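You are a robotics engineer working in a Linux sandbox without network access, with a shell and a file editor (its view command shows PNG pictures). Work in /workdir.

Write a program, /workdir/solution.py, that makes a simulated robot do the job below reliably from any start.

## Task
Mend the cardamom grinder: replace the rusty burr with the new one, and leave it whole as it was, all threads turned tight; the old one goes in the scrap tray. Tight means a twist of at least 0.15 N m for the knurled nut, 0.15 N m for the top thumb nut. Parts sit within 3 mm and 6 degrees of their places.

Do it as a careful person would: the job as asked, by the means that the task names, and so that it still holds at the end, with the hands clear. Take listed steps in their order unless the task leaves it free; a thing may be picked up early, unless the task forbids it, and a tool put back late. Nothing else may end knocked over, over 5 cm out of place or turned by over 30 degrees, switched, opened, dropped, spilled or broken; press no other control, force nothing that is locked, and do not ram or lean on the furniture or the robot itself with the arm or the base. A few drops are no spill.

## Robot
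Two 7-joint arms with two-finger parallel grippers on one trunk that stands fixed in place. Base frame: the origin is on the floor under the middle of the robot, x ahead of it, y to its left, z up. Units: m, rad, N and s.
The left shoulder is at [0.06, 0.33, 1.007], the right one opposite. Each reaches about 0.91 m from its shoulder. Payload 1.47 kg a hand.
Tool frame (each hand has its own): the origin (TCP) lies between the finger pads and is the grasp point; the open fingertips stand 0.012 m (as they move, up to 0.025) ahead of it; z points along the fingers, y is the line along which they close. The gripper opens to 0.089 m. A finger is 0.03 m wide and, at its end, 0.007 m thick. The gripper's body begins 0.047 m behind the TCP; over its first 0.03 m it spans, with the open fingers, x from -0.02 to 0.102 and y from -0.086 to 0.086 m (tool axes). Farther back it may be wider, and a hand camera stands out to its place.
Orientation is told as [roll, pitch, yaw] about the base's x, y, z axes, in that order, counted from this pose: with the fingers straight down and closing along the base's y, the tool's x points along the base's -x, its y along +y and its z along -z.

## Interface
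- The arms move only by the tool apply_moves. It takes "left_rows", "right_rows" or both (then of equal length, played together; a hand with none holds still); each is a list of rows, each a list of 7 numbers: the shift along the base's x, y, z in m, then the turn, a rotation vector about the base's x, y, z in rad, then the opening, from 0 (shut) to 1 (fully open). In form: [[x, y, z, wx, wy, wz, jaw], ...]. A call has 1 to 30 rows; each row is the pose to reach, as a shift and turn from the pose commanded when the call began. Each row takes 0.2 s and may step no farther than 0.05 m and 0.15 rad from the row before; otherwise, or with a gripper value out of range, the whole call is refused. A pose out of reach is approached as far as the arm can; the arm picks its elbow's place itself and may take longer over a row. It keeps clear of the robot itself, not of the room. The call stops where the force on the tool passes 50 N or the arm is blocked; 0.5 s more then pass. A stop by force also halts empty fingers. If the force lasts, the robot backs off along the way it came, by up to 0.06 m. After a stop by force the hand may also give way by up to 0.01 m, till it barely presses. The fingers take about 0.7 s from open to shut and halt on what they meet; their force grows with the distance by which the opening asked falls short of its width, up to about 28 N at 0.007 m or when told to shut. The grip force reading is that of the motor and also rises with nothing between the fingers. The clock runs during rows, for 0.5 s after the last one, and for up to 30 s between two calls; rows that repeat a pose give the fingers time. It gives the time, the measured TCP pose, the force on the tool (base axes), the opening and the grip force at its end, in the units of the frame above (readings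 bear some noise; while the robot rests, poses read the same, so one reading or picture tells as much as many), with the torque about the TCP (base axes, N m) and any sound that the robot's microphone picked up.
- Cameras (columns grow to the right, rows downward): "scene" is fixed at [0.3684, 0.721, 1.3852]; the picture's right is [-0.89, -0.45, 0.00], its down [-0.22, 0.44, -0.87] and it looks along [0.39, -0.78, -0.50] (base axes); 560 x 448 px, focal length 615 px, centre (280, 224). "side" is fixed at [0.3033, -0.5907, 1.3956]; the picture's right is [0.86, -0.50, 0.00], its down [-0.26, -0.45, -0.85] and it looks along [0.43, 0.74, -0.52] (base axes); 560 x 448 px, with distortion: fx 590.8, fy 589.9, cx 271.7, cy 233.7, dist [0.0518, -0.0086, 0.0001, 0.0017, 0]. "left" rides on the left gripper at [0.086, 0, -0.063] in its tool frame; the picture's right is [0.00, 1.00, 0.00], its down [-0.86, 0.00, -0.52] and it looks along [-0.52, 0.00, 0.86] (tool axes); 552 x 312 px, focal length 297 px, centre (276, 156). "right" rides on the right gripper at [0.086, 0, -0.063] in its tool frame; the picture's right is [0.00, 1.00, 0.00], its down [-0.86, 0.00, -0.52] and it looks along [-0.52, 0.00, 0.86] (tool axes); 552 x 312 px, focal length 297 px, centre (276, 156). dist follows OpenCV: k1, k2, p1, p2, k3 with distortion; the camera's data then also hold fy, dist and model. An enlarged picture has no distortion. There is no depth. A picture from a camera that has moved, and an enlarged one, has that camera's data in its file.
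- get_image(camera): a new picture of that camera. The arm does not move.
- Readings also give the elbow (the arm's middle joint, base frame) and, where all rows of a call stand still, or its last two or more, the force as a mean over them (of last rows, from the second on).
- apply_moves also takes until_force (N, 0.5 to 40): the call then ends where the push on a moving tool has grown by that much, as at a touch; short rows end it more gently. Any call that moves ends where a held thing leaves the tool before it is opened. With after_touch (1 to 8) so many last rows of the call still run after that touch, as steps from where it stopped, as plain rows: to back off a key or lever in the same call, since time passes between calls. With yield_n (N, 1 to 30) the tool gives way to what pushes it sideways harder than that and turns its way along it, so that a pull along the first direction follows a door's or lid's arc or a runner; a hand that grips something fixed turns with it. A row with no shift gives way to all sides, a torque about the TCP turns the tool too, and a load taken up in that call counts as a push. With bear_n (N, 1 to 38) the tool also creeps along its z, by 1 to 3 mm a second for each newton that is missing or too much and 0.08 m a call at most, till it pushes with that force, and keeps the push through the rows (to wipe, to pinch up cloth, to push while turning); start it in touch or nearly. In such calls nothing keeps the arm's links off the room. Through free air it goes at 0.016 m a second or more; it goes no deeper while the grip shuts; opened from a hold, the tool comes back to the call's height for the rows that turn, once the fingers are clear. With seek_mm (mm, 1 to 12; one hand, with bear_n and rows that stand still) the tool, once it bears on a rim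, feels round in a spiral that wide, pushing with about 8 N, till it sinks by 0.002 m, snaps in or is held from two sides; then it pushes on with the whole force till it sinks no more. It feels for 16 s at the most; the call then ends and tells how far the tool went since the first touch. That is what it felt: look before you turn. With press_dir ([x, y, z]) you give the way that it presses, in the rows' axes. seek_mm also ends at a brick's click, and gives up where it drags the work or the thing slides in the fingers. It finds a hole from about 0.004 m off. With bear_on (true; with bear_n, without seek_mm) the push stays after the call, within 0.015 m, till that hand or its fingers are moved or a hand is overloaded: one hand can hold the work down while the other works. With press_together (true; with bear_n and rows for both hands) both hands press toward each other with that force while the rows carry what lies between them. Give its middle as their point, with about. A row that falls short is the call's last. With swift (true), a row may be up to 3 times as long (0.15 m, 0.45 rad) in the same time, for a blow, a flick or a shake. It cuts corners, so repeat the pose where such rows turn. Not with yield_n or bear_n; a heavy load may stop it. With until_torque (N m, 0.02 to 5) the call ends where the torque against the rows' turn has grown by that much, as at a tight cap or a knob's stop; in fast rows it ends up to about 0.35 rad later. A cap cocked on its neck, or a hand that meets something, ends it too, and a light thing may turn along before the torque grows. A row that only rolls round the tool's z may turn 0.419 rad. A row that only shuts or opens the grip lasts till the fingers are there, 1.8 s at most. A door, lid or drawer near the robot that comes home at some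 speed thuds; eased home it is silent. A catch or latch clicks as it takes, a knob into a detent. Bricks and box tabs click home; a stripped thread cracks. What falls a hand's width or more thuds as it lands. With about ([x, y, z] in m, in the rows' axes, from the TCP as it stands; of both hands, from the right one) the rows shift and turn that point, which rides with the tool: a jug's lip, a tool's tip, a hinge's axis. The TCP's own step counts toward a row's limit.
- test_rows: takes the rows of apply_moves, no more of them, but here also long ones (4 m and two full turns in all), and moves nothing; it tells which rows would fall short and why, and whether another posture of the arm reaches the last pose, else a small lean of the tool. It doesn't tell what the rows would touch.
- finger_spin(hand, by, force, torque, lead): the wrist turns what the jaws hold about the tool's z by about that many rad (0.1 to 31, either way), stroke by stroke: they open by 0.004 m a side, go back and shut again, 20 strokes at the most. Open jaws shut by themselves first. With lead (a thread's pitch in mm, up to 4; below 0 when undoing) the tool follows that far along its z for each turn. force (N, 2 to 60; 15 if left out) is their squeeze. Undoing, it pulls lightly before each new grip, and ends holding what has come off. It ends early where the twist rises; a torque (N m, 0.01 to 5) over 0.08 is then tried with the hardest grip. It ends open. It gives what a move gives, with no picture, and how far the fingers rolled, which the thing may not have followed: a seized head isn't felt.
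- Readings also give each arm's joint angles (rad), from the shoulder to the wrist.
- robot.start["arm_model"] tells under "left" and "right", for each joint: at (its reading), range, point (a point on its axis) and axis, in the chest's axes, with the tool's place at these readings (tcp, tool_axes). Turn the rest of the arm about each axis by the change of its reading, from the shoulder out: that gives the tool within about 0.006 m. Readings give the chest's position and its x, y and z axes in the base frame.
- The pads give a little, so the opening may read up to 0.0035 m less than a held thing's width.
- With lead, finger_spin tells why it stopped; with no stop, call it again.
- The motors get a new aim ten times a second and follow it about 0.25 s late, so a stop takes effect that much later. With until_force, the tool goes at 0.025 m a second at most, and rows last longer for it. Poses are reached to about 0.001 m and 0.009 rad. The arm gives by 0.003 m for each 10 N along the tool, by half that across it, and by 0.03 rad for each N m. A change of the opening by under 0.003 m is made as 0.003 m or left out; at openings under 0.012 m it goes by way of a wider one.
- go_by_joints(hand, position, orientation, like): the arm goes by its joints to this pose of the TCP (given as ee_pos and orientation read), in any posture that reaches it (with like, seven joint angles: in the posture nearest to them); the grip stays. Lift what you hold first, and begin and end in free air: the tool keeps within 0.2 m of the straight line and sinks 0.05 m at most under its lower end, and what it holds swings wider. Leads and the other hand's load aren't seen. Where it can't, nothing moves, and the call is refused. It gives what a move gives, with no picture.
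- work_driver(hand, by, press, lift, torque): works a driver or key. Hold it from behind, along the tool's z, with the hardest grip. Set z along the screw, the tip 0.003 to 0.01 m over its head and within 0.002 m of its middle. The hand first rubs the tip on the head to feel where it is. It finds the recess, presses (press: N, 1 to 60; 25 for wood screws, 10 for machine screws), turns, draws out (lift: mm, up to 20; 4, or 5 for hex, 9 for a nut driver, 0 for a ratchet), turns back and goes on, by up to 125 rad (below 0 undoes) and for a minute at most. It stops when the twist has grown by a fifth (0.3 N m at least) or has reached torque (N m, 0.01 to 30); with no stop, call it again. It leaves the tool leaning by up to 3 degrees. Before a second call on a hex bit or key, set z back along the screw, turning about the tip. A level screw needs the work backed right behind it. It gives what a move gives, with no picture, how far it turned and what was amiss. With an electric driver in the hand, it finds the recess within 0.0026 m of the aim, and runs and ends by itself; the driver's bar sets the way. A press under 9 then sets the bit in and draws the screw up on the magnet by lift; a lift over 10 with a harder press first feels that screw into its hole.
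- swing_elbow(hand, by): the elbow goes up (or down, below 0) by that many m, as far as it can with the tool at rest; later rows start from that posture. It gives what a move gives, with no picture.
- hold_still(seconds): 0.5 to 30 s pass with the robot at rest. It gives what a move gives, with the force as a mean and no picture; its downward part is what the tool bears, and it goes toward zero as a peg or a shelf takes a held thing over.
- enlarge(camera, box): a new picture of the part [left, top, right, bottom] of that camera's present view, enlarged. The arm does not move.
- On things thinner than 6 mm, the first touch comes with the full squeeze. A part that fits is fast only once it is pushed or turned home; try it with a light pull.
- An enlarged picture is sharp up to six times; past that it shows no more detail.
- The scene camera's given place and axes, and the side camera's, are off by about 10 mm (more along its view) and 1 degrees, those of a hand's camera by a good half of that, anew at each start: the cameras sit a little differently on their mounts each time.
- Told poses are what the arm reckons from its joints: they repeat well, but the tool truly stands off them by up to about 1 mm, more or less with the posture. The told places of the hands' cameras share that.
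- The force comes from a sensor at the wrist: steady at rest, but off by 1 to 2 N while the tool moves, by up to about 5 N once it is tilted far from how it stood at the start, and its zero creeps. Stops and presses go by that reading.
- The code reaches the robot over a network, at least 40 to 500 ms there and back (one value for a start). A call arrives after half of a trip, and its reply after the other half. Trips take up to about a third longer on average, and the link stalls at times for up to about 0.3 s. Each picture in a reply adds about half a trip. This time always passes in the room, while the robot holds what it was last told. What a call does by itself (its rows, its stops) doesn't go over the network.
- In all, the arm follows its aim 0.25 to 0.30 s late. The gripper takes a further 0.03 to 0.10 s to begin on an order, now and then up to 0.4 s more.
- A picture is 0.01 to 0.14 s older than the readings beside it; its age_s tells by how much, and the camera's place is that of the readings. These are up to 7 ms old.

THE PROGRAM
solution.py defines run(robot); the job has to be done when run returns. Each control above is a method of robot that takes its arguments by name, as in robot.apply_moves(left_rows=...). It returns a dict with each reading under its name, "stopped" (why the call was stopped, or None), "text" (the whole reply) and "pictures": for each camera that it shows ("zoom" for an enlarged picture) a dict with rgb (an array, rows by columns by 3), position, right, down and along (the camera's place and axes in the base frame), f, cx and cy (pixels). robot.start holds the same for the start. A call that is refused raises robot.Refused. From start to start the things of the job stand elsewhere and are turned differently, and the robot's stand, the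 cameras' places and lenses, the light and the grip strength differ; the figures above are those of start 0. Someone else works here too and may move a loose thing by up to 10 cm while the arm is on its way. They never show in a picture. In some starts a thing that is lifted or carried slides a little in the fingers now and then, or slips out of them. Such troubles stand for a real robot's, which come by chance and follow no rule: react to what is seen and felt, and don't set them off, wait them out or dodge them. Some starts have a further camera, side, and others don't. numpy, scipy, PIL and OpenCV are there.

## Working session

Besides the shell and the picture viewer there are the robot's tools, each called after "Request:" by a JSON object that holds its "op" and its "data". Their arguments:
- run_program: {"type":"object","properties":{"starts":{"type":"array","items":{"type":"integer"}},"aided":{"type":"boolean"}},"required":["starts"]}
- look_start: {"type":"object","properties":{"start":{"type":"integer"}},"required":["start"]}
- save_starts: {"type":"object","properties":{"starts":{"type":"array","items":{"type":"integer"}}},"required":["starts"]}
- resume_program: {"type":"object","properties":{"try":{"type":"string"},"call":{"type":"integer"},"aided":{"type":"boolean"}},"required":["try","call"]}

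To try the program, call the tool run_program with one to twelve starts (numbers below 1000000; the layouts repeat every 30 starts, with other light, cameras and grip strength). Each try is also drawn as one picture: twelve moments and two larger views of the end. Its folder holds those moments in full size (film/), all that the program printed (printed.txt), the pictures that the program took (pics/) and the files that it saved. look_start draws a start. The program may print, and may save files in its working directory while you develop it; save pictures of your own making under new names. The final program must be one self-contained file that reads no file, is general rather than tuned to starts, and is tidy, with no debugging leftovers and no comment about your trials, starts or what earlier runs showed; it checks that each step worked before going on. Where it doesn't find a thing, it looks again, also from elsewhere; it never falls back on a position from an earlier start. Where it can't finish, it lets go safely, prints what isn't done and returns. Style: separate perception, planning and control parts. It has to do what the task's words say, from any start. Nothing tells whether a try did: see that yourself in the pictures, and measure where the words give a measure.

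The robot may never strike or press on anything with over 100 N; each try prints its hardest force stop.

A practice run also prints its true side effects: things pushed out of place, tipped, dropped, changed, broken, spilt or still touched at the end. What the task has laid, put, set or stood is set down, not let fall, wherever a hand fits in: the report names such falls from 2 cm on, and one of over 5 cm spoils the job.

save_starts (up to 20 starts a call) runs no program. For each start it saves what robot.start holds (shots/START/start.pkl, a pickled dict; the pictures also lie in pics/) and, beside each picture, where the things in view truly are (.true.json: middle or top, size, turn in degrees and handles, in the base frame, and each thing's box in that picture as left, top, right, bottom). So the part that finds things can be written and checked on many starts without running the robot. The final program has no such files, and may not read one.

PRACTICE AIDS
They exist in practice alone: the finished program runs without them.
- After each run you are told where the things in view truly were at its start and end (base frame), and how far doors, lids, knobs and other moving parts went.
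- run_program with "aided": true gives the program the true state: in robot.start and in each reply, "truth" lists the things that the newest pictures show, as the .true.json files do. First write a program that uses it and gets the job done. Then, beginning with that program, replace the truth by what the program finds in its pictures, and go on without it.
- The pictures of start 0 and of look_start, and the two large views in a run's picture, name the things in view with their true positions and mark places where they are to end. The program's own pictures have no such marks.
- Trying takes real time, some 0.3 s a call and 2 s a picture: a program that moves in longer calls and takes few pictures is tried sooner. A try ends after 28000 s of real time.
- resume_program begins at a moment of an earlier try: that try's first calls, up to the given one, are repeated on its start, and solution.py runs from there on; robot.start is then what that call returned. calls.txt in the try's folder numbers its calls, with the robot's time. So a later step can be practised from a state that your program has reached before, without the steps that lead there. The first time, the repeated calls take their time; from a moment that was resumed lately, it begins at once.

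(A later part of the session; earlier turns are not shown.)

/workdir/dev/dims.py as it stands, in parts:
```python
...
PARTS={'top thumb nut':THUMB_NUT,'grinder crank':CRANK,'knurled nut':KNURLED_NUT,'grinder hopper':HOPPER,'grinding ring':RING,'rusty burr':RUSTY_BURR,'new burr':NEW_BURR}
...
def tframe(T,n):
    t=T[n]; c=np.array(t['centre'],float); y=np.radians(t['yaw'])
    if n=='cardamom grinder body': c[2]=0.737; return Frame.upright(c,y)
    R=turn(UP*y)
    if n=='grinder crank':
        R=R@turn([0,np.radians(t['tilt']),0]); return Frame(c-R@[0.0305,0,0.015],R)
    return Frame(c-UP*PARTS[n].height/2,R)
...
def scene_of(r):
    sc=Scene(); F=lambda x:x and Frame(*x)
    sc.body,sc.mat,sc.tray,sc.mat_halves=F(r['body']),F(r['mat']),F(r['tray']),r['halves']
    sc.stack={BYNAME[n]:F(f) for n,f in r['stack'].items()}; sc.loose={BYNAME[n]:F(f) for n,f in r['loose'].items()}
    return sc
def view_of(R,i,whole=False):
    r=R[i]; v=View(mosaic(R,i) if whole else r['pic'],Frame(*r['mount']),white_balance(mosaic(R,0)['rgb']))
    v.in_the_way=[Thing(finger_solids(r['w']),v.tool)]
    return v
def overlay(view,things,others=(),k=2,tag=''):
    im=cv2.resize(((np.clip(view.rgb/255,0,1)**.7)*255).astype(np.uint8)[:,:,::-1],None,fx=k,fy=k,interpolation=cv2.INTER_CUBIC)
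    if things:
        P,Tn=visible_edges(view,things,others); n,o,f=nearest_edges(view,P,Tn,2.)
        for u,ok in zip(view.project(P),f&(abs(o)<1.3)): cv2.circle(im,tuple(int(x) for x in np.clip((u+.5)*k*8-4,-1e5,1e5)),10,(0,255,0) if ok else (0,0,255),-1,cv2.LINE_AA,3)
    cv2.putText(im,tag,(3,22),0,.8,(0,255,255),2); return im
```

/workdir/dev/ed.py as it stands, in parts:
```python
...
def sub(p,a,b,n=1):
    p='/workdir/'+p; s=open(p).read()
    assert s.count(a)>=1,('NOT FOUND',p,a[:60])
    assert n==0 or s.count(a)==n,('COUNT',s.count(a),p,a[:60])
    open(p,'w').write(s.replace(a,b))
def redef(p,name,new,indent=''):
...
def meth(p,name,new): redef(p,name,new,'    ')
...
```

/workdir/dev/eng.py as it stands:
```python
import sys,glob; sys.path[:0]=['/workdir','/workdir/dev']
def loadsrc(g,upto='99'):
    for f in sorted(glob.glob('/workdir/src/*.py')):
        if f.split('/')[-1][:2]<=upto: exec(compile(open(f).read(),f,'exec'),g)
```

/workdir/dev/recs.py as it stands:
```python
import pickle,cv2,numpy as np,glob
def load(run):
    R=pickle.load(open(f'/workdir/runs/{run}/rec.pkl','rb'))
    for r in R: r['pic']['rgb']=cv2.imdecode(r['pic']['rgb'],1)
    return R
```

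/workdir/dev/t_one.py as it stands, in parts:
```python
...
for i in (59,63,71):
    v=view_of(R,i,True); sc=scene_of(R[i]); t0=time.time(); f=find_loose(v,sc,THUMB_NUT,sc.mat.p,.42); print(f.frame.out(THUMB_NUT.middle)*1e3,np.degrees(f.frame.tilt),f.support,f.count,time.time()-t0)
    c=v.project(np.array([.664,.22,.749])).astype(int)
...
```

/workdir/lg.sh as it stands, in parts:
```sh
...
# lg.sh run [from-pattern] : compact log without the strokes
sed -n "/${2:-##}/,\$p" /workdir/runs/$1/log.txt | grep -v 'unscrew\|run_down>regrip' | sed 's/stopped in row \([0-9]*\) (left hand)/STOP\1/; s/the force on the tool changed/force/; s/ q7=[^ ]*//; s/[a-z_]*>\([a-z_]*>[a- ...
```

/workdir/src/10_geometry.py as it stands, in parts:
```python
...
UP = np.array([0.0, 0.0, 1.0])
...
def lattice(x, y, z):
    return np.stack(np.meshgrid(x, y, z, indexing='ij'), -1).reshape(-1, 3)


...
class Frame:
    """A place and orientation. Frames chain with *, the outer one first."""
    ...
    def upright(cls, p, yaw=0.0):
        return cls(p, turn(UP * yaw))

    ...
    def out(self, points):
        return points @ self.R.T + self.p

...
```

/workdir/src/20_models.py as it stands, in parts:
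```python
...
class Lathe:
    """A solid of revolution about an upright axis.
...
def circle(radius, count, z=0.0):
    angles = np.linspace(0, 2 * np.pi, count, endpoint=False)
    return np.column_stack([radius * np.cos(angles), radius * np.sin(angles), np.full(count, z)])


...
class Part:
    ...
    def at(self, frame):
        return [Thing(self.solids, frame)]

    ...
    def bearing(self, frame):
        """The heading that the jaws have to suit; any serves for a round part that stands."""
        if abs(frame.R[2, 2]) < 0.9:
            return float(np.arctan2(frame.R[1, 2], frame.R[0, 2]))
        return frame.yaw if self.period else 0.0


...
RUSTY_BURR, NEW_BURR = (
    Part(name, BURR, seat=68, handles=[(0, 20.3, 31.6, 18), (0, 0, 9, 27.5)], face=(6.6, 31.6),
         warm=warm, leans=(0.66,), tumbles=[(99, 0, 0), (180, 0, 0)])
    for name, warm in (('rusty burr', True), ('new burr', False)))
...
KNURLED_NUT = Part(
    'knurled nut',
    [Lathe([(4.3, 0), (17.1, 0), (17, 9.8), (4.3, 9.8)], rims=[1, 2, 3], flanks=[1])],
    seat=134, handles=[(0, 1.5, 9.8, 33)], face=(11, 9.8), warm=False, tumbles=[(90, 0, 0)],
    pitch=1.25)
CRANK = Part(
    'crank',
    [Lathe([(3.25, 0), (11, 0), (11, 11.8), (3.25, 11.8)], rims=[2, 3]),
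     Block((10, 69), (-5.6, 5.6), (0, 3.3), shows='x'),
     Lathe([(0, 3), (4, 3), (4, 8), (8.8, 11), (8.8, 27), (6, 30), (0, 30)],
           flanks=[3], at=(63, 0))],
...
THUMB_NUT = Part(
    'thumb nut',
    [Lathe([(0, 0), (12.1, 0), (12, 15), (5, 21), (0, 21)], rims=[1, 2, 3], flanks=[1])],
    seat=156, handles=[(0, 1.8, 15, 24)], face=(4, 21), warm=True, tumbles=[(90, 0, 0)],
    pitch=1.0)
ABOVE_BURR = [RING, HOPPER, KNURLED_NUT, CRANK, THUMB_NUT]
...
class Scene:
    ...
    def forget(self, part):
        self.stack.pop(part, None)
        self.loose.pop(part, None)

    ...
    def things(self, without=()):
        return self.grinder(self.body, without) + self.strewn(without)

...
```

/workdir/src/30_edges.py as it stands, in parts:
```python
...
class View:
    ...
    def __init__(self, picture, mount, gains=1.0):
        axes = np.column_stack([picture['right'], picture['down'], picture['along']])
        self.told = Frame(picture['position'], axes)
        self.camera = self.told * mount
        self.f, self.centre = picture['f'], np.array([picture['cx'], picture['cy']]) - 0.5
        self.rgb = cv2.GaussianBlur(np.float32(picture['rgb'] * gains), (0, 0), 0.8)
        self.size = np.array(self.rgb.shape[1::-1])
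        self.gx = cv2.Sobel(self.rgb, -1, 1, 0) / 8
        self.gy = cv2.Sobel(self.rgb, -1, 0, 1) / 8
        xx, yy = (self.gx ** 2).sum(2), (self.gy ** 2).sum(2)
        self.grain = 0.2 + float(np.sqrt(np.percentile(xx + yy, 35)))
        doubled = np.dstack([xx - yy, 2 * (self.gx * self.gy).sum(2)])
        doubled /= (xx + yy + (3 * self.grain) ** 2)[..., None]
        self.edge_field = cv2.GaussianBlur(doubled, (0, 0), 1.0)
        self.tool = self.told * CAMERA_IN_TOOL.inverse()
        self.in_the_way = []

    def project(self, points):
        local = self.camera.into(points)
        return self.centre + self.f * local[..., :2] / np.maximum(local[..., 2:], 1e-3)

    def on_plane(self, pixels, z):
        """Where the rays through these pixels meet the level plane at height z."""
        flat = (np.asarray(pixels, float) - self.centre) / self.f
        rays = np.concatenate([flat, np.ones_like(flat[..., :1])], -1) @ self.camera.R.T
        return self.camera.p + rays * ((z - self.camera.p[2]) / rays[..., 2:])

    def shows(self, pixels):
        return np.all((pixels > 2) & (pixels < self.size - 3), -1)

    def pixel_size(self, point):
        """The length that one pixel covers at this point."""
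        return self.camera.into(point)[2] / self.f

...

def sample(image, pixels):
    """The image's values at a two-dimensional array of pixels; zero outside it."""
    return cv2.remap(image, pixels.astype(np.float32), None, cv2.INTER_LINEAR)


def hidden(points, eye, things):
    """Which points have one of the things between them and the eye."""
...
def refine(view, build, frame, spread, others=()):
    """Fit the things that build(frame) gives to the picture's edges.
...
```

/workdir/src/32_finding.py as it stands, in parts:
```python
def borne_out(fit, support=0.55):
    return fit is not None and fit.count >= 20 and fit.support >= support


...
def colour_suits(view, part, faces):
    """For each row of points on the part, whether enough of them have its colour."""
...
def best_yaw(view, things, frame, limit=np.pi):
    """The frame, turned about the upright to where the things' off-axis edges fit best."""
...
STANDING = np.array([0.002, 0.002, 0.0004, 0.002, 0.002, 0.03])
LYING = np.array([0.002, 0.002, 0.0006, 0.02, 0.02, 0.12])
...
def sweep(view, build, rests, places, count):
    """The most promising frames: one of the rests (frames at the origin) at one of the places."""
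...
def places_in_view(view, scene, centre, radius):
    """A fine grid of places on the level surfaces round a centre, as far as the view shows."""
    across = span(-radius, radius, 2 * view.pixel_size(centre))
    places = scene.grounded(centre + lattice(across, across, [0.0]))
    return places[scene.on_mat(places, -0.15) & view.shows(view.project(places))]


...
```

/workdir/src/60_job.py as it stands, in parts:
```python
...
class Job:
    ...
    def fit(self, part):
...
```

```bash
cd /workdir && grep -n 'Trouble\|stopped in\|^x ' runs/025_start42/log.txt | grep -v 'the force on the tool changed' | cut -c1-220 | sed 's/, / /g'; echo; grep -n 'Trouble\|stopped in\|^x ' runs/025_start33/log.txt | grep -v 'the force on the tool changed' | cut -c1-220| sed 's/, / /g';  echo; grep -n 'Trouble\|stopped in\|^x ' runs/025_start31/log.txt | grep -v 'the force on the tool changed' | cut -c1-220| sed 's/, / /g'
```

```text
157:109 t=258.0 park>travel r13 p=[0.6916 0.0622 0.8429] q7=-0.99 F=[-1.7 0.4 2.1] Mz=0.03 w=0.0316  ring[0.692 0.174 0.816]y-62t0 opper[0.692 0.174 0.842]y-59t0 crank[0.667 0.301 0.752]y2t0 d nut[0.705 0.049,
159:Trouble knurled nut the hand met something on its way
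173:Trouble hopper it left the fingers
185:Trouble grinding ring the hand met something on its way
194:Trouble rusty burr it is not on the shaft

165:110 t=270.4 take_off r9 p=[0.6886 0.196 0.9666] q7=-0.63 F=[0.3 0.0 -0.3] Mz=0.0 w=0.0  ring[0.69 0.197 0.816]y-70t0 opper[0.69 0.197 0.842]y-70t0 stopped in row 9 (left hand): the held thing left the tool;  
166:Trouble hopper it left the fingers
175:Trouble grinding ring the hand met something on its way
188:Trouble rusty burr the jaws did not close on it
190:123 t=289.7 rise r2 p=[0.6862 0.1968 0.9555] q7=0.73 F=[0.8 -1.3 0.2] Mz=0.11 w=0.0  body[0.686 0.199 0.82]y-52t0  ring[0.685 0.199 0.816]y-51t0 opper[0.686 0.199 0.842]y-56t0  burr[0.686 0.199 0.82]y-56t

96:64 t=141.7 park>travel r14 p=[0.6272 0.2641 0.8047] q7=-0.305 F=[-0.1 -0.1 0.5] Mz=0.01 w=0.0 b nut[0.303 0.293 0.088]y106t22 heard: thud stopped in row 14 (left hand): the held thing left the tool; 
97:Trouble thumb nut it left the fingers
181:119 t=286.0 take_off r9 p=[0.6608 0.0951 0.9316] q7=0.724 F=[0.0 0.4 0.6] Mz=-0.02 w=0.0  ring[0.664 0.095 0.816]y-62t0 stopped in row 8 (left hand): the held thing left the tool;  
182:Trouble grinding ring it left the fingers
214:138 t=321.0 park>travel r14 p=[0.6526 -0.0203 0.8361] q7=1.255 F=[-0.1 -0.1 0.2] Mz=0.0 w=0.0  burr[0.687 0.001 0.752]y62t0 stopped in row 11 (left hand): the held thing left the tool; 
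215:Trouble new burr it left the fingers
```

```bash
cd /workdir && sed -n '148,196p' runs/025_start42/log.txt | grep -v 'pic[0-9]' | sed 's/, / /g; s/\([^0-9]\)0\./\1./g; s/   */ /g; s/ q7=[^ ]*//' | cut -c1-300; grep -h -i 'hardest\|force stop' runs/025_start42/*.txt | head -3; ls runs/025_start42
```

```text
103 t=239.6 take_off>unscrew>regrip>shut_on r16 p=[.6921 .1738 .9043] F=[-.6 .3 -.1] Mz=-.02 w=.0328 
104 t=243.2 take_off>unscrew r14 p=[.6914 .174 .9057] F=[-3.1 1.8 -.1] Mz=.0 w=.0316 d nut[.693 .173 .884]y-111t1 
105 t=245.0 take_off>unscrew>tug r5 p=[.6927 .1735 .91] F=[-.5 .7 -.7] Mz=.0 w=.0316 d nut[.694 .173 .889]y-112t1 
 ~ load knurled nut [ .8 -. 25.7] e=[-1.3 -.5 -1.1] yaw=135.0/-112.0 tilt=.0/1
106 t=246.4 take_off r3 p=[.6921 .1744 .9356] F=[-.4 .4 -.9] Mz=.0 w=.0316 d nut[.693 .174 .914]y-112t1 
 pick (array([.741 .03 .784]) np.float64(-.33) .66 .018000000000000002 True)
 plan_parking Spot(foot=array([.6953 .0495 .7348]) yaw=np.float64(-.9424777960769379))
107 t=253.0 park>travel r24 p=[.6942 .0613 .8479] F=[-.4 .7 -.4] Mz=.01 w=.0316 d nut[.695 .061 .827]y75t1 cpu=.9
108 t=254.2 park>travel r2 p=[.6941 .0511 .8372] F=[-.1 .4 -.3] Mz=.0 w=.0316 d nut[.695 .051 .816]y59t1 
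109 t=258.0 park>travel r13 p=[.6916 .0622 .8429] F=[-1.7 .4 2.1] Mz=.03 w=.0316 ring[.692 .174 .816]y-62t0 opper[.692 .174 .842]y-59t0 crank[.667 .301 .752]y2t0 d nut[.705 .049 .831]y51t57 stops so far: 1 the hardest at 83 N stopped in row 13 (left hand): the force on the tool passed 
110 t=259.2 park>travel r2 p=[.6927 .0656 .861] F=[-1.3 1.8 -1.8] Mz=-.04 w=.0316 d nut[.706 .052 .849]y51t57 stops so far: 1 the hardest at 83 N 
Trouble knurled nut the hand met something on its way
111 t=260.4 rise r2 p=[.6923 .0643 .9039] F=[-1.2 1.8 -1.7] Mz=-.05 w=.0316 d nut[.706 .05 .892]y51t57 stops so far: 1 the hardest at 83 N 
112 t=261.4 rise r1 p=[.6922 .063 .9057] F=[-1.3 1.5 -1.8] Mz=-.02 w=.0316 d nut[.706 .049 .894]y51t57 stops so far: 1 the hardest at 83 N 
113 t=264.6 take_off>sight_on_shaft>travel r8 p=[.691 .1737 .9432] F=[-.4 .9 .1] Mz=.0 w=.0328 burr[.756 .024 .752]y107t0 d nut[.729 .025 .753]y130t90 heard: thud stops so far: 1 the hardest at 83 N 
114 t=265.6 take_off>sight_on_shaft>travel r1 p=[.6907 .175 .9449] F=[-.2 .5 .2] Mz=.0 w=.0328 stops so far: 1 the hardest at 83 N 
 track sup=.82 n=512
 track sup=.97 n=246
 ~ body e=[-.3 .9 -2.2] yaw=-62.6/-62.0 tilt=.2/0 
 ~ hopper stack e=[ . .1 -2.2] yaw=-59.0/-59.0 tilt=.1/0 [-. .1 76. ]
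116 t=268.1 take_off>reach_down r2 p=[.6913 .1753 .8991] F=[-.4 .4 .4] Mz=.0 w=.0328 stops so far: 1 the hardest at 83 N 
117 t=269.0 take_off>reach_down r1 p=[.6918 .1745 .8976] F=[-.2 .5 .1] Mz=-.01 w=.0328 stops so far: 1 the hardest at 83 N 
118 t=271.2 take_off>reach_down>lower r7 p=[.6921 .1741 .8768] F=[-.3 .6 .2] Mz=.0 w=.0328 stops so far: 1 the hardest at 83 N 
119 t=272.4 take_off>shut_on r1 p=[.6916 .1733 .8772] F=[-2.1 -1.0 1.5] Mz=.01 w=.02 opper[.693 .174 .842]y-60t1 burr[.692 .174 .82]y-62t0 stops so far: 1 the hardest at 83 N 
Trouble hopper it left the fingers
120 t=273.8 rise r3 p=[.6918 .1743 .9408] F=[-.5 .7 -2.0] Mz=.0 w=.02 body[.692 .174 .82]y-62t0 ring[.693 .174 .816]y-62t0 opper[.694 .175 .906]y-60t2 stops so far: 1 the hardest at 83 N 
121 t=275.0 rise r1 p=[.6913 .175 .9431] F=[-.3 .5 -1.4] Mz=-.01 w=.02 opper[.693 .175 .908]y-60t2 stops so far: 1 the hardest at 83 N 
122 t=277.4 take_off>sight_on_shaft>travel r8 p=[.6878 .1752 .9436] F=[-.9 .6 -.4] Mz=-.05 w=.0584 ring[.692 .174 .816]y-62t0 opper[.692 .174 .842]y-63t0 stops so far: 1 the hardest at 83 N 
123 t=278.4 take_off>sight_on_shaft>travel r1 p=[.6871 .175 .9439] F=[-.8 .1 -.4] Mz=-.02 w=.0584 stops so far: 1 the hardest at 83 N 
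 track sup=.80 n=528
 track sup=.95 n=76
 ~ body e=[-.1 -.1 -2.5] yaw=-62.3/-62.0 tilt=.2/0 
 ~ grinding ring stack e=[-. .3 -1.8] yaw=-62.3/-62.0 tilt=.0/0 [-.2 .5 68.7]
125 t=280.9 take_off>reach_down r3 p=[.6888 .1682 .874] F=[-3.2 -2.4 20.2] Mz=-.05 w=.0544 opper[.692 .174 .843]y-58t2 stops so far: 1 the hardest at 83 N 
126 t=282.6 take_off>reach_down r2 p=[.6874 .1765 .8759] F=[-.5 .3 .1] Mz=.0 w=.0584 opper[.692 .174 .842]y-60t0 stops so far: 1 the hardest at 83 N 
Trouble grinding ring the hand met something on its way
127 t=283.8 rise r2 p=[.6871 .1759 .9236] F=[-.7 .4 -.6] Mz=-.03 w=.0584 stops so far: 1 the hardest at 83 N 
128 t=284.8 rise r1 p=[.6886 .1683 .9428] F=[-.8 .2 -.3] Mz=-.01 w=.0584 stops so far: 1 the hardest at 83 N 
129 t=285.9 take_off>sight_on_shaft>travel r1 p=[.6861 .1756 .9427] F=[-.9 .3 -.5] Mz=-.02 w=.0304 stops so far: 1 the hardest at 83 N 
130 t=286.9 take_off>sight_on_shaft>travel r1 p=[.6857 .1749 .944] F=[-.8 .2 -.3] Mz=-.02 w=.0304 stops so far: 1 the hardest at 83 N 
 track sup=.85 n=483
 track sup=.00 n=0
 track sup=.00 n=0
Trouble rusty burr it is not on the shaft
 ~ body e=[-.2 -.3 -2.4] yaw=-62.2/-62.0 tilt=.2/0 
132 t=288.4 rise r1 p=[.6857 .1748 .9439] F=[-.6 .1 -.2] Mz=-.01 w=.0304 stops so far: 1 the hardest at 83 N 
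109 t=258.0 park>travel r13 p=[0.6916, 0.0622, 0.8429] q7=-0.99 F=[-1.7, 0.4, 2.1] Mz=0.03 w=0.0316  ring[0.692, 0.174, 0.816]y-62t0 opper[0.692, 0.174, 0.842]y-59t0 crank[0.667, 0.301, 0.752]y2t0 d nut[0.705, 0.049, 0.831]y51t57 stops so far: 1, the hardest at 83 N stopped in row 13 (left hand): the force on the tool passed  
110 t=259.2 park>travel r2 p=[0.6927, 0.0656, 0.861] q7=-0.967 F=[-1.3, 1.8, -1.8] Mz=-0.04 w=0.0316 d nut[0.706, 0.052, 0.849]y51t57 stops so far: 1, the hardest at 83 N 
111 t=260.4 rise r2 p=[0.6923, 0.0643, 0.9039] q7=-0.92 F=[-1.2, 1.8, -1.7] Mz=-0.05 w=0.0316 d nut[0.706, 0.05, 0.892]y51t57 stops so far: 1, the hardest at 83 N 
calls.txt
film
film.png
log.txt
pics
printed.txt
rec.pkl
snaps.pkl
solution.py
```

```bash
cd /workdir/dev && cat dims.py ed.py && python3 - <<'E'
from dims import *
for run in ('025_start31','025_start33','025_start42'):
    R=load(run)
    print(run,len(R)); print([(i,r['tag'][-22:]) for i,r in enumerate(R) if i==0 or r['tag']!=R[i-1]['tag']])
E
grep '^The ' ../runs/025_start3[13]/log.txt ../runs/025_start42/log.txt
```

```text
from eng import *; loadsrc(globals(),'40')
from recs import load; from mont import mont; import pickle,sys
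np.set_printoptions(suppress=True,precision=2,linewidth=170)
PARTS={'top thumb nut':THUMB_NUT,'grinder crank':CRANK,'knurled nut':KNURLED_NUT,'grinder hopper':HOPPER,'grinding ring':RING,'rusty burr':RUSTY_BURR,'new burr':NEW_BURR}
BYNAME={p.name:p for p in PARTS.values()}
def tframe(T,n):
    t=T[n]; c=np.array(t['centre'],float); y=np.radians(t['yaw'])
    if n=='cardamom grinder body': c[2]=0.737; return Frame.upright(c,y)
    R=turn(UP*y)
    if n=='grinder crank':
        R=R@turn([0,np.radians(t['tilt']),0]); return Frame(c-R@[0.0305,0,0.015],R)
    return Frame(c-UP*PARTS[n].height/2,R)
def mosaic(R,i):
    t=[R[i+k]['pic'] for k in range(4)]
    return {**t[0],'rgb':np.vstack([np.hstack([t[0]['rgb'],t[1]['rgb']]),np.hstack([t[2]['rgb'],t[3]['rgb']])])}
def scene_of(r):
    sc=Scene(); F=lambda x:x and Frame(*x)
    sc.body,sc.mat,sc.tray,sc.mat_halves=F(r['body']),F(r['mat']),F(r['tray']),r['halves']
    sc.stack={BYNAME[n]:F(f) for n,f in r['stack'].items()}; sc.loose={BYNAME[n]:F(f) for n,f in r['loose'].items()}
    return sc
def view_of(R,i,whole=False):
    r=R[i]; v=View(mosaic(R,i) if whole else r['pic'],Frame(*r['mount']),white_balance(mosaic(R,0)['rgb']))
    v.in_the_way=[Thing(finger_solids(r['w']),v.tool)]
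    return v
def overlay(view,things,others=(),k=2,tag=''):
    im=cv2.resize(((np.clip(view.rgb/255,0,1)**.7)*255).astype(np.uint8)[:,:,::-1],None,fx=k,fy=k,interpolation=cv2.INTER_CUBIC)
    if things:
        P,Tn=visible_edges(view,things,others); n,o,f=nearest_edges(view,P,Tn,2.)
        for u,ok in zip(view.project(P),f&(abs(o)<1.3)): cv2.circle(im,tuple(int(x) for x in np.clip((u+.5)*k*8-4,-1e5,1e5)),10,(0,255,0) if ok else (0,0,255),-1,cv2.LINE_AA,3)
    cv2.putText(im,tag,(3,22),0,.8,(0,255,255),2); return im
import re
def sub(p,a,b,n=1):
    p='/workdir/'+p; s=open(p).read()
    assert s.count(a)>=1,('NOT FOUND',p,a[:60])
    assert n==0 or s.count(a)==n,('COUNT',s.count(a),p,a[:60])
    open(p,'w').write(s.replace(a,b))
def redef(p,name,new,indent=''):
    "replace the def/class `name` (at this indent) by new text"
    p='/workdir/'+p; L=open(p).read().split('\n')
    i=[k for k,l in enumerate(L) if re.match(indent+r'(def|class) '+name+r'\b',l)]; assert len(i)==1,(name,i); i=i[0]
    j=i+1
    while j<len(L) and (not L[j].strip() or len(L[j])-len(L[j].lstrip())>len(indent)): j+=1
    while not L[j-1].strip(): j-=1
    if not new.strip():
        while j<len(L) and not L[j].strip(): j+=1
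    L[i:j]=new.strip('\n').split('\n') if new.strip() else []; open(p,'w').write('\n'.join(L))
def meth(p,name,new): redef(p,name,new,'    ')
G,M,E,F,P,C,J=['src/%s.py'%n for n in ('10_geometry','20_models','30_edges','32_finding','40_planning','50_control','60_job')]
025_start31 71
[(0, 'get_bearings>overviews'), (4, 'rings>calibrate_camera'), (8, 'overviews'), (28, 'ake_off>sight_on_shaft'), (30, 'park'), (31, 'ake_off>sight_on_shaft'), (32, 'park'), (33, 'ake_off>sight_on_shaft'), (34, 'park'), (35, 'ake_off>sight_on_shaft'), (37, 'park'), (38, 'pick_up>sight_loose'), (39, 'overviews'), (59, '')]
025_start33 37
[(0, 'get_bearings>overviews'), (4, 'rings>calibrate_camera'), (8, 'overviews'), (28, 'ake_off>sight_on_shaft'), (29, 'park'), (30, 'ake_off>sight_on_shaft'), (31, 'park'), (32, 'ake_off>sight_on_shaft'), (33, 'park'), (34, 'ake_off>sight_on_shaft')]
025_start42 71
[(0, 'get_bearings>overviews'), (4, 'rings>calibrate_camera'), (8, 'overviews'), (28, 'ake_off>sight_on_shaft'), (29, 'park'), (30, 'ake_off>sight_on_shaft'), (31, 'park'), (32, 'ake_off>sight_on_shaft'), (36, 'pick_up>sight_loose'), (38, 'park'), (39, 'overviews'), (59, '')]
../runs/025_start31/log.txt:The thumb nut [0.199 0.52  0.012] 86
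../runs/025_start31/log.txt:The crank [0.663 0.214 0.747] 90
../runs/025_start31/log.txt:The knurled nut [0.624 0.245 0.742] 0
../runs/025_start31/log.txt:The hopper [0.803 0.217 0.766] 0
../runs/025_start31/log.txt:The grinding ring [ 0.573 -0.007  0.748] 0
../runs/025_start31/log.txt:The rusty burr [ 0.572 -0.007  0.752] 0
../runs/025_start31/log.txt:The new burr [0.687 0.001 0.752] 0
../runs/025_start42/log.txt:The thumb nut [ 0.555 -0.021  0.737] 87
../runs/025_start42/log.txt:The crank [0.667 0.301 0.752] 0
../runs/025_start42/log.txt:The knurled nut [0.729 0.025 0.753] 90
../runs/025_start42/log.txt:The hopper [0.692 0.174 0.842] 0
../runs/025_start42/log.txt:The grinding ring [0.692 0.174 0.816] 0
../runs/025_start42/log.txt:The rusty burr [0.692 0.174 0.82 ] 0
../runs/025_start42/log.txt:The new burr [0.368 1.61  0.011] 100
```

```bash
cd /workdir/dev && python3 - <<'E'
from dims import *
R=load('025_start42')
ims=[]
for i in (8,39,20,51,24,55):
    v=view_of(R,i,True); im=overlay(v,None,k=1,tag=str(i)); ims.append(cv2.resize(im,None,fx=.62,fy=.62,interpolation=cv2.INTER_AREA))
print(ims[0].shape)
cv2.imwrite('/tmp/a.png',np.vstack([np.hstack(ims[k:k+2]) for k in (0,2,4)]))
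E
```

```text
(387, 684, 3)
```

View /tmp/a.png

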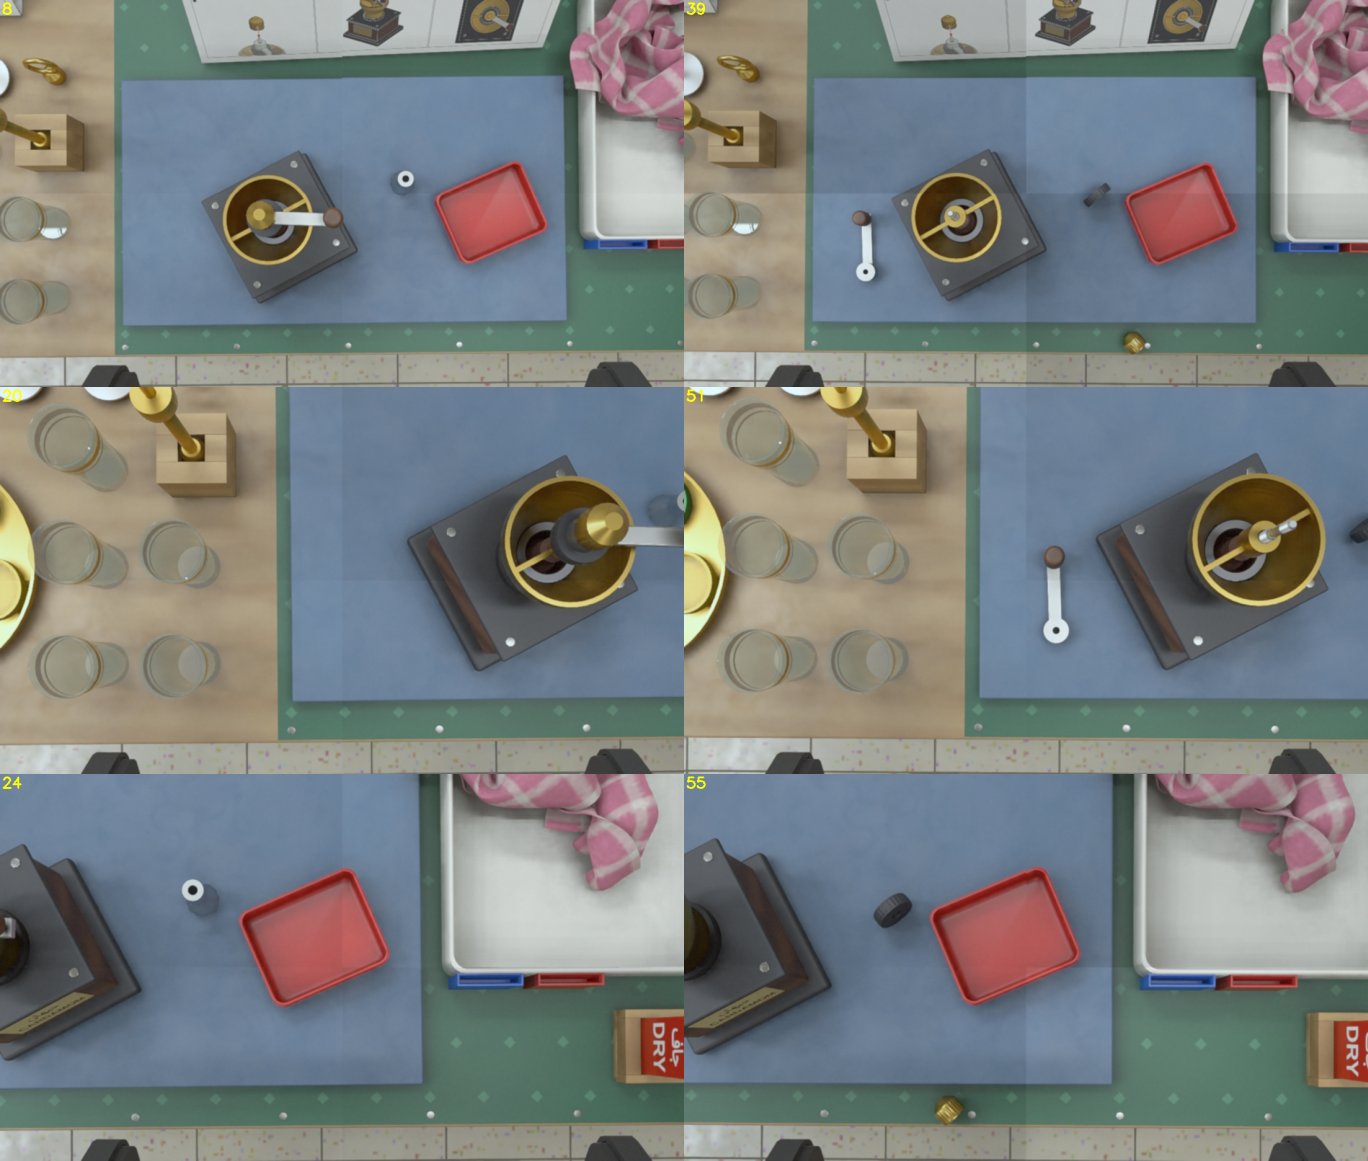

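```bash
cd /workdir/dev && python3 - <<'E'
from dims import *
ims=[]
for run,idx in (('025_start42',(59,60,63,64)),('025_start31',(59,60))):
    R=load(run)
    for i in idx:
        v=view_of(R,i); im=overlay(v,None,k=1,tag=run[-2:]+':'+str(i)); ims.append(cv2.resize(im,(460,260),interpolation=cv2.INTER_AREA))
cv2.imwrite('/tmp/a.png',np.vstack([np.hstack(ims[k:k+3]) for k in (0,3)]))
E
```

```text
(no output)
```

View /tmp/a.png

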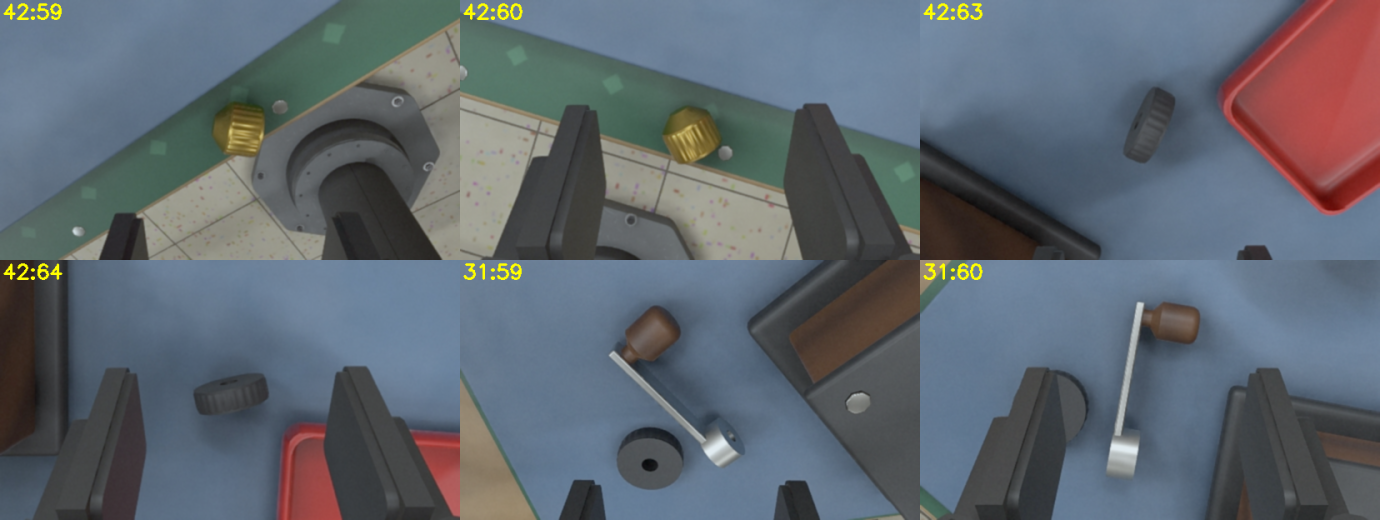

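```bash
cd /workdir && cp -r src /tmp/src_ctx7 && python3 - <<'E'
import sys; sys.path.insert(0,'dev')
from ed import *
sub(M,"""    [Lathe([(0, 0), (12.1, 0), (12, 15), (5, 21), (0, 21)], rims=[1, 2, 3], flanks=[1])],
    seat=156, handles=[(0, 1.8, 15, 24)], face=(4, 21), warm=True, tumbles=[(90, 0, 0)],
    pitch=1.0)""","""    [Lathe([(3.1, 0), (12.1, 0), (12, 15), (5, 21), (0, 21), (0, 12), (3.1, 12)],
           rims=[0, 1, 2, 3], flanks=[1, 2])],
    seat=156, handles=[(0, 1.8, 15, 24)], face=(4, 21), warm=True,
    tumbles=[(90, 0, 0), (180, 0, 0)], pitch=1.0)""")
sub(E,"""        self.in_the_way = []

""","""        self.in_the_way = []
        self.changed = np.ones(self.rgb.shape[:2], np.float32)

    def compare(self, earlier, z):
        \"\"\"Mark what has changed since an earlier view from about the same place.\"\"\"
        corners = np.float32(lattice([0, 1], [0, 1], [0])[:, :2] * self.size)
        then = np.float32(earlier.project(self.on_plane(corners, z)))
        before = cv2.warpPerspective(earlier.rgb, cv2.getPerspectiveTransform(then, corners),
                                     tuple(self.size), borderMode=cv2.BORDER_REPLICATE)
        now, before, near = np.log(self.rgb + 15), np.log(before + 15), np.ones((5, 5))
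        now -= np.median(now - before, (0, 1))
        excess = np.maximum(now - cv2.dilate(before, near), cv2.erode(before, near) - now).max(2)
        self.changed = cv2.dilate(np.float32(excess > 0.12), near)

""")
E
cd dev && cat > t_chg.py <<'E'
from dims import *
ims=[]
for run,pairs in (('025_start42',((8,39),(24,55))),('025_start31',((8,39),(20,51))),('023_start23',((0,59),)),('023_start5',((0,64),))):
    R=load(run)
    for a,b in pairs:
        R[a]['mount']=R[b]['mount']
        v=view_of(R,b,True); v.compare(view_of(R,a,True),.737)
        im=overlay(v,None,k=1,tag=run[-2:]+':'+str(b)); im[v.changed>0]=im[v.changed>0]//2+np.uint8([100,0,120]); ims.append(cv2.resize(im,None,fx=.55,fy=.55,interpolation=cv2.INTER_AREA))
cv2.imwrite('/tmp/a.png',np.vstack([np.hstack(ims[k:k+2]) for k in (0,2,4)]))
E
python3 t_chg.py
```

```text
(no output)
```

View /tmp/a.png

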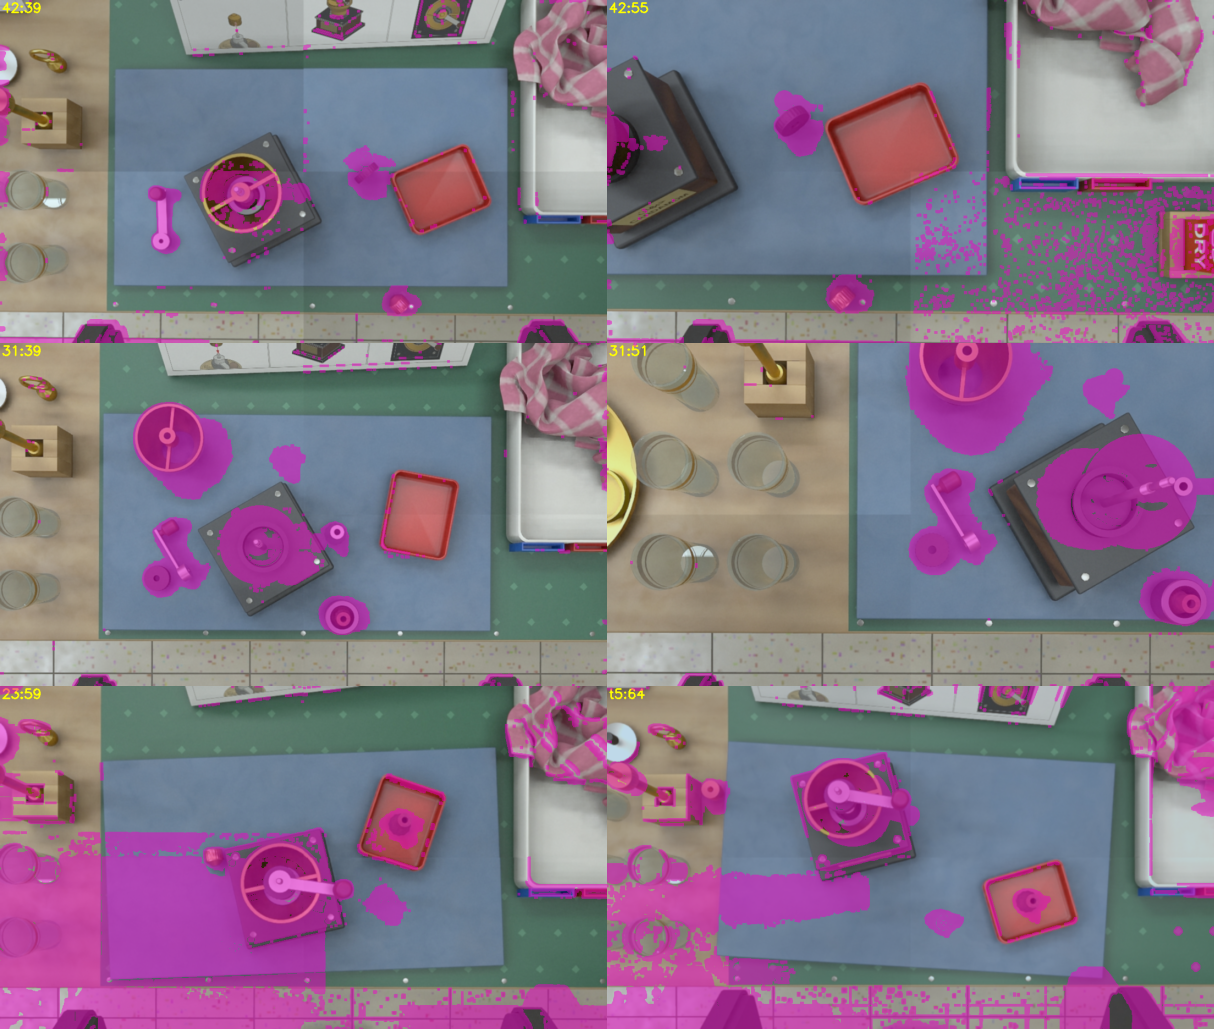

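```bash
cd /workdir && python3 - <<'E'
import sys; sys.path.insert(0,'dev')
from ed import *
meth(E,'compare','''
    def compare(self, earlier, z):
        """Mark what has changed since an earlier overview from the same place.

        Each quarter of an overview has an exposure of its own.
        """
        corners = np.float32(lattice([0, 1], [0, 1], [0])[:, :2] * self.size)
        then = np.float32(earlier.project(self.on_plane(corners, z)))
        before = cv2.warpPerspective(earlier.rgb, cv2.getPerspectiveTransform(then, corners),
                                     tuple(self.size), borderMode=cv2.BORDER_REPLICATE)
        now, before, near = np.log(self.rgb + 15), np.log(before + 15), np.ones((5, 5))
        exposures = np.median((now - before).reshape(2, -1, 2, self.size[0] // 2, 3), (1, 3))
        now -= cv2.resize(exposures, tuple(self.size), interpolation=cv2.INTER_NEAREST)
        excess = np.maximum(now - cv2.dilate(before, near), cv2.erode(before, near) - now).max(2)
        changed = cv2.morphologyEx(np.float32(excess > 0.12), cv2.MORPH_OPEN, near)
        self.changed = cv2.dilate(changed, near)
''')
redef(F,'find_loose','''
def free_places(view, scene, part, centre, radius):
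    """The places round a centre where the view might show a loose part."""
    places = places_in_view(view, scene, centre, radius)
    middles = places + UP * min(part.height, part.width) / 2
    fresh = sample(view.changed, view.project(middles)[None])[0] > 0.5
    taken = [frame.out(other.middle) for other, frame in scene.loose.items() if other is not part]
    for place in taken + scene.decoys:
        fresh &= np.linalg.norm((places - place)[:, :2], axis=1) > 0.012
    return places[fresh]


def find_loose(view, scene, part, centre, radius):
    """Search round a centre for a part that stands there, or else for one that has tumbled."""
    others = scene.things(without=[part])
    places = free_places(view, scene, part, centre, radius)
    tumbled = [Frame.upright(np.zeros(3), yaw) * lie for lie in part.tumbles
               for yaw in np.arange(0, 6.2 if lie.tilt < 3 else 0.1, np.pi / 10)]
    standing = [Frame.upright(np.zeros(3), yaw) for yaw in np.arange(0, part.period + 0.1, 7)]
    fits = []
    for rests, face, spread in ((standing, part.face, STANDING),
                                (tumbled, circle(0.003, 4, part.width / 2), LYING)):
        if rests and len(places) and not any(borne_out(fit, 0.85, 40) for fit in fits):
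            batches = np.array_split(places, 1 + len(places) // 20000)
            some = places[np.concatenate([colour_suits(view, part, batch[:, None] + face)
                                          for batch in batches])]
            some = some[~hidden(some + face.mean(0), view.camera.p, [*others, *view.in_the_way])]
            for frame in sweep(view, part.at, rests, some, 8):
                if frame.tilt < 0.3:
                    frame = best_yaw(view, part.at(frame), frame)
                fits.append(refine(view, part.at, frame, spread, others))
    return max(fits, key=evidence, default=None)
''')
redef(E,'borne_out','''
def borne_out(fit, support=0.55, count=20):
    return fit is not None and fit.count >= count and fit.support >= support
''')
redef(E,'sample','''
def sample(image, pixels):
    """The image's values at a two-dimensional array of pixels; zero outside it."""
    return cv2.remap(image, pixels.astype(np.float32), None, cv2.INTER_LINEAR)
''')
sub(F,"""    fresh = sample(view.changed, view.project(middles)[None])[0] > 0.5
""","""    columns, rows = np.clip(view.project(middles), 0, view.size - 1).astype(int).T
    fresh = view.changed[rows, columns] > 0
""")
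E
cd dev && cat > t_tum.py <<'E'
from dims import *
import time
NAME={v:k for k,v in PARTS.items()}
def case(run,ref,i,part,whole=True,others_true=True):
    R=RS.setdefault(run,None) or load(run); RS[run]=R
    r=R[i]; v=view_of(R,i,whole); sc=scene_of(r); sc.forget(part)
    T=R[-1]['T'] if run.startswith('025') else r['T']; t=T[NAME[part]]; c=np.array(t['centre'])
    for p in list(sc.loose):
        tt=T[NAME[p]]
        if tt['tilt']>10 or tt['centre'][2]<.7: sc.forget(p)
        else: sc.loose[p]=tframe(T,NAME[p])
    if ref is not None:
        R[ref]['mount']=r['mount']; v.compare(view_of(R,ref,True),.737)
    t0=time.time()
    f=find_loose(v,sc,part,sc.mat.p if whole else c+[.003,.003,0],.42 if whole else .045)
    if f is None: print(run,i,part.name,None); return v,None
    cc=f.frame.out(np.array([.0305*(part is CRANK),0,part.height/2]))
    print(run[-8:],i,part.name,'sup %.2f n %d'%(f.support,f.count),'e',(cc-c)*1e3,'tilt %.0f/%s'%(np.degrees(f.frame.tilt),t['tilt']),'bear %.0f'%np.degrees(part.bearing(f.frame)),'%.1fs'%(time.time()-t0))
    return v,f
RS={}
CASES=[('025_start42',8,39,THUMB_NUT),('025_start42',24,55,THUMB_NUT),('025_start42',None,59,THUMB_NUT,False),('025_start42',None,60,THUMB_NUT,False),
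('025_start42',8,39,KNURLED_NUT),('025_start42',12,43,KNURLED_NUT),('025_start42',16,47,KNURLED_NUT),('025_start42',24,55,KNURLED_NUT),('025_start42',None,63,KNURLED_NUT,False),('025_start42',None,64,KNURLED_NUT,False),
('025_start31',8,39,CRANK),('025_start31',20,51,CRANK),('025_start31',None,59,CRANK,False),('025_start31',None,60,CRANK,False),
('023_start23',0,59,THUMB_NUT),('023_start23',None,63,THUMB_NUT),('023_start23',None,71,THUMB_NUT),('023_start5',0,64,THUMB_NUT),('023_start5',None,68,THUMB_NUT),('023_start5',None,76,THUMB_NUT),
('025_start31',8,39,THUMB_NUT),('025_start31',20,51,THUMB_NUT),('025_start42',8,39,NEW_BURR),('025_start42',24,55,NEW_BURR)]
ims=[]
for c in CASES:
    v,f=case(*c); part=c[3]
    if f:
        im=overlay(v,part.at(f.frame),k=2); u=(v.project(f.frame.out(part.middle))*2).astype(int); h=int(2*max(.024,part.radius*1.1)/v.pixel_size(f.frame.p))
        im=cv2.resize(cv2.getRectSubPix(im,(2*h,2*h),(float(u[0]),float(u[1]))),(170,170),interpolation=cv2.INTER_AREA); cv2.putText(im,str(c[2]),(2,14),0,.5,(0,255,255),1)
    else: im=np.zeros((170,170,3),np.uint8)
    ims.append(im)
while len(ims)%8: ims.append(ims[0]*0)
cv2.imwrite('/tmp/a.png',np.vstack([np.hstack(ims[k:k+8]) for k in range(0,len(ims),8)]))
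E
python3 t_tum.py
```

```text
Traceback (most recent call last):
  File "<stdin>", line 53, in <module>
  File "/workdir/dev/ed.py", line 10, in redef
    i=[k for k,l in enumerate(L) if re.match(indent+r'(def|class) '+name+r'\b',l)]; assert len(i)==1,(name,i); i=i[0]
                                                                                           ^^^^^^^^^
AssertionError: ('borne_out', [])
Traceback (most recent call last):
  File "/workdir/dev/t_tum.py", line 28, in <module>
    v,f=case(*c); part=c[3]
        ~~~~^^^^
  File "/workdir/dev/t_tum.py", line 15, in case
    f=find_loose(v,sc,part,sc.mat.p if whole else c+[.003,.003,0],.42 if whole else .045)
  File "/workdir/src/32_finding.py", line 190, in find_loose
    places = free_places(view, scene, part, centre, radius)
  File "/workdir/src/32_finding.py", line 180, in free_places
    fresh = sample(view.changed, view.project(middles)[None])[0] > 0.5
            ~~~~~~^^^^^^^^^^^^^^^^^^^^^^^^^^^^^^^^^^^^^^^^^^^
  File "/workdir/src/30_edges.py", line 71, in sample
    return cv2.remap(image, pixels.astype(np.float32), None, cv2.INTER_LINEAR)
           ~~~~~~~~~^^^^^^^^^^^^^^^^^^^^^^^^^^^^^^^^^^^^^^^^^^^^^^^^^^^^^^^^^^
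cv2.error: OpenCV(4.12.0) /io/opencv/modules/imgproc/src/imgwarp.cpp:1713: error: (-215:Assertion failed) dst.cols < SHRT_MAX && dst.rows < SHRT_MAX && src.cols < SHRT_MAX && src.rows < SHRT_MAX in function 'remap'
```

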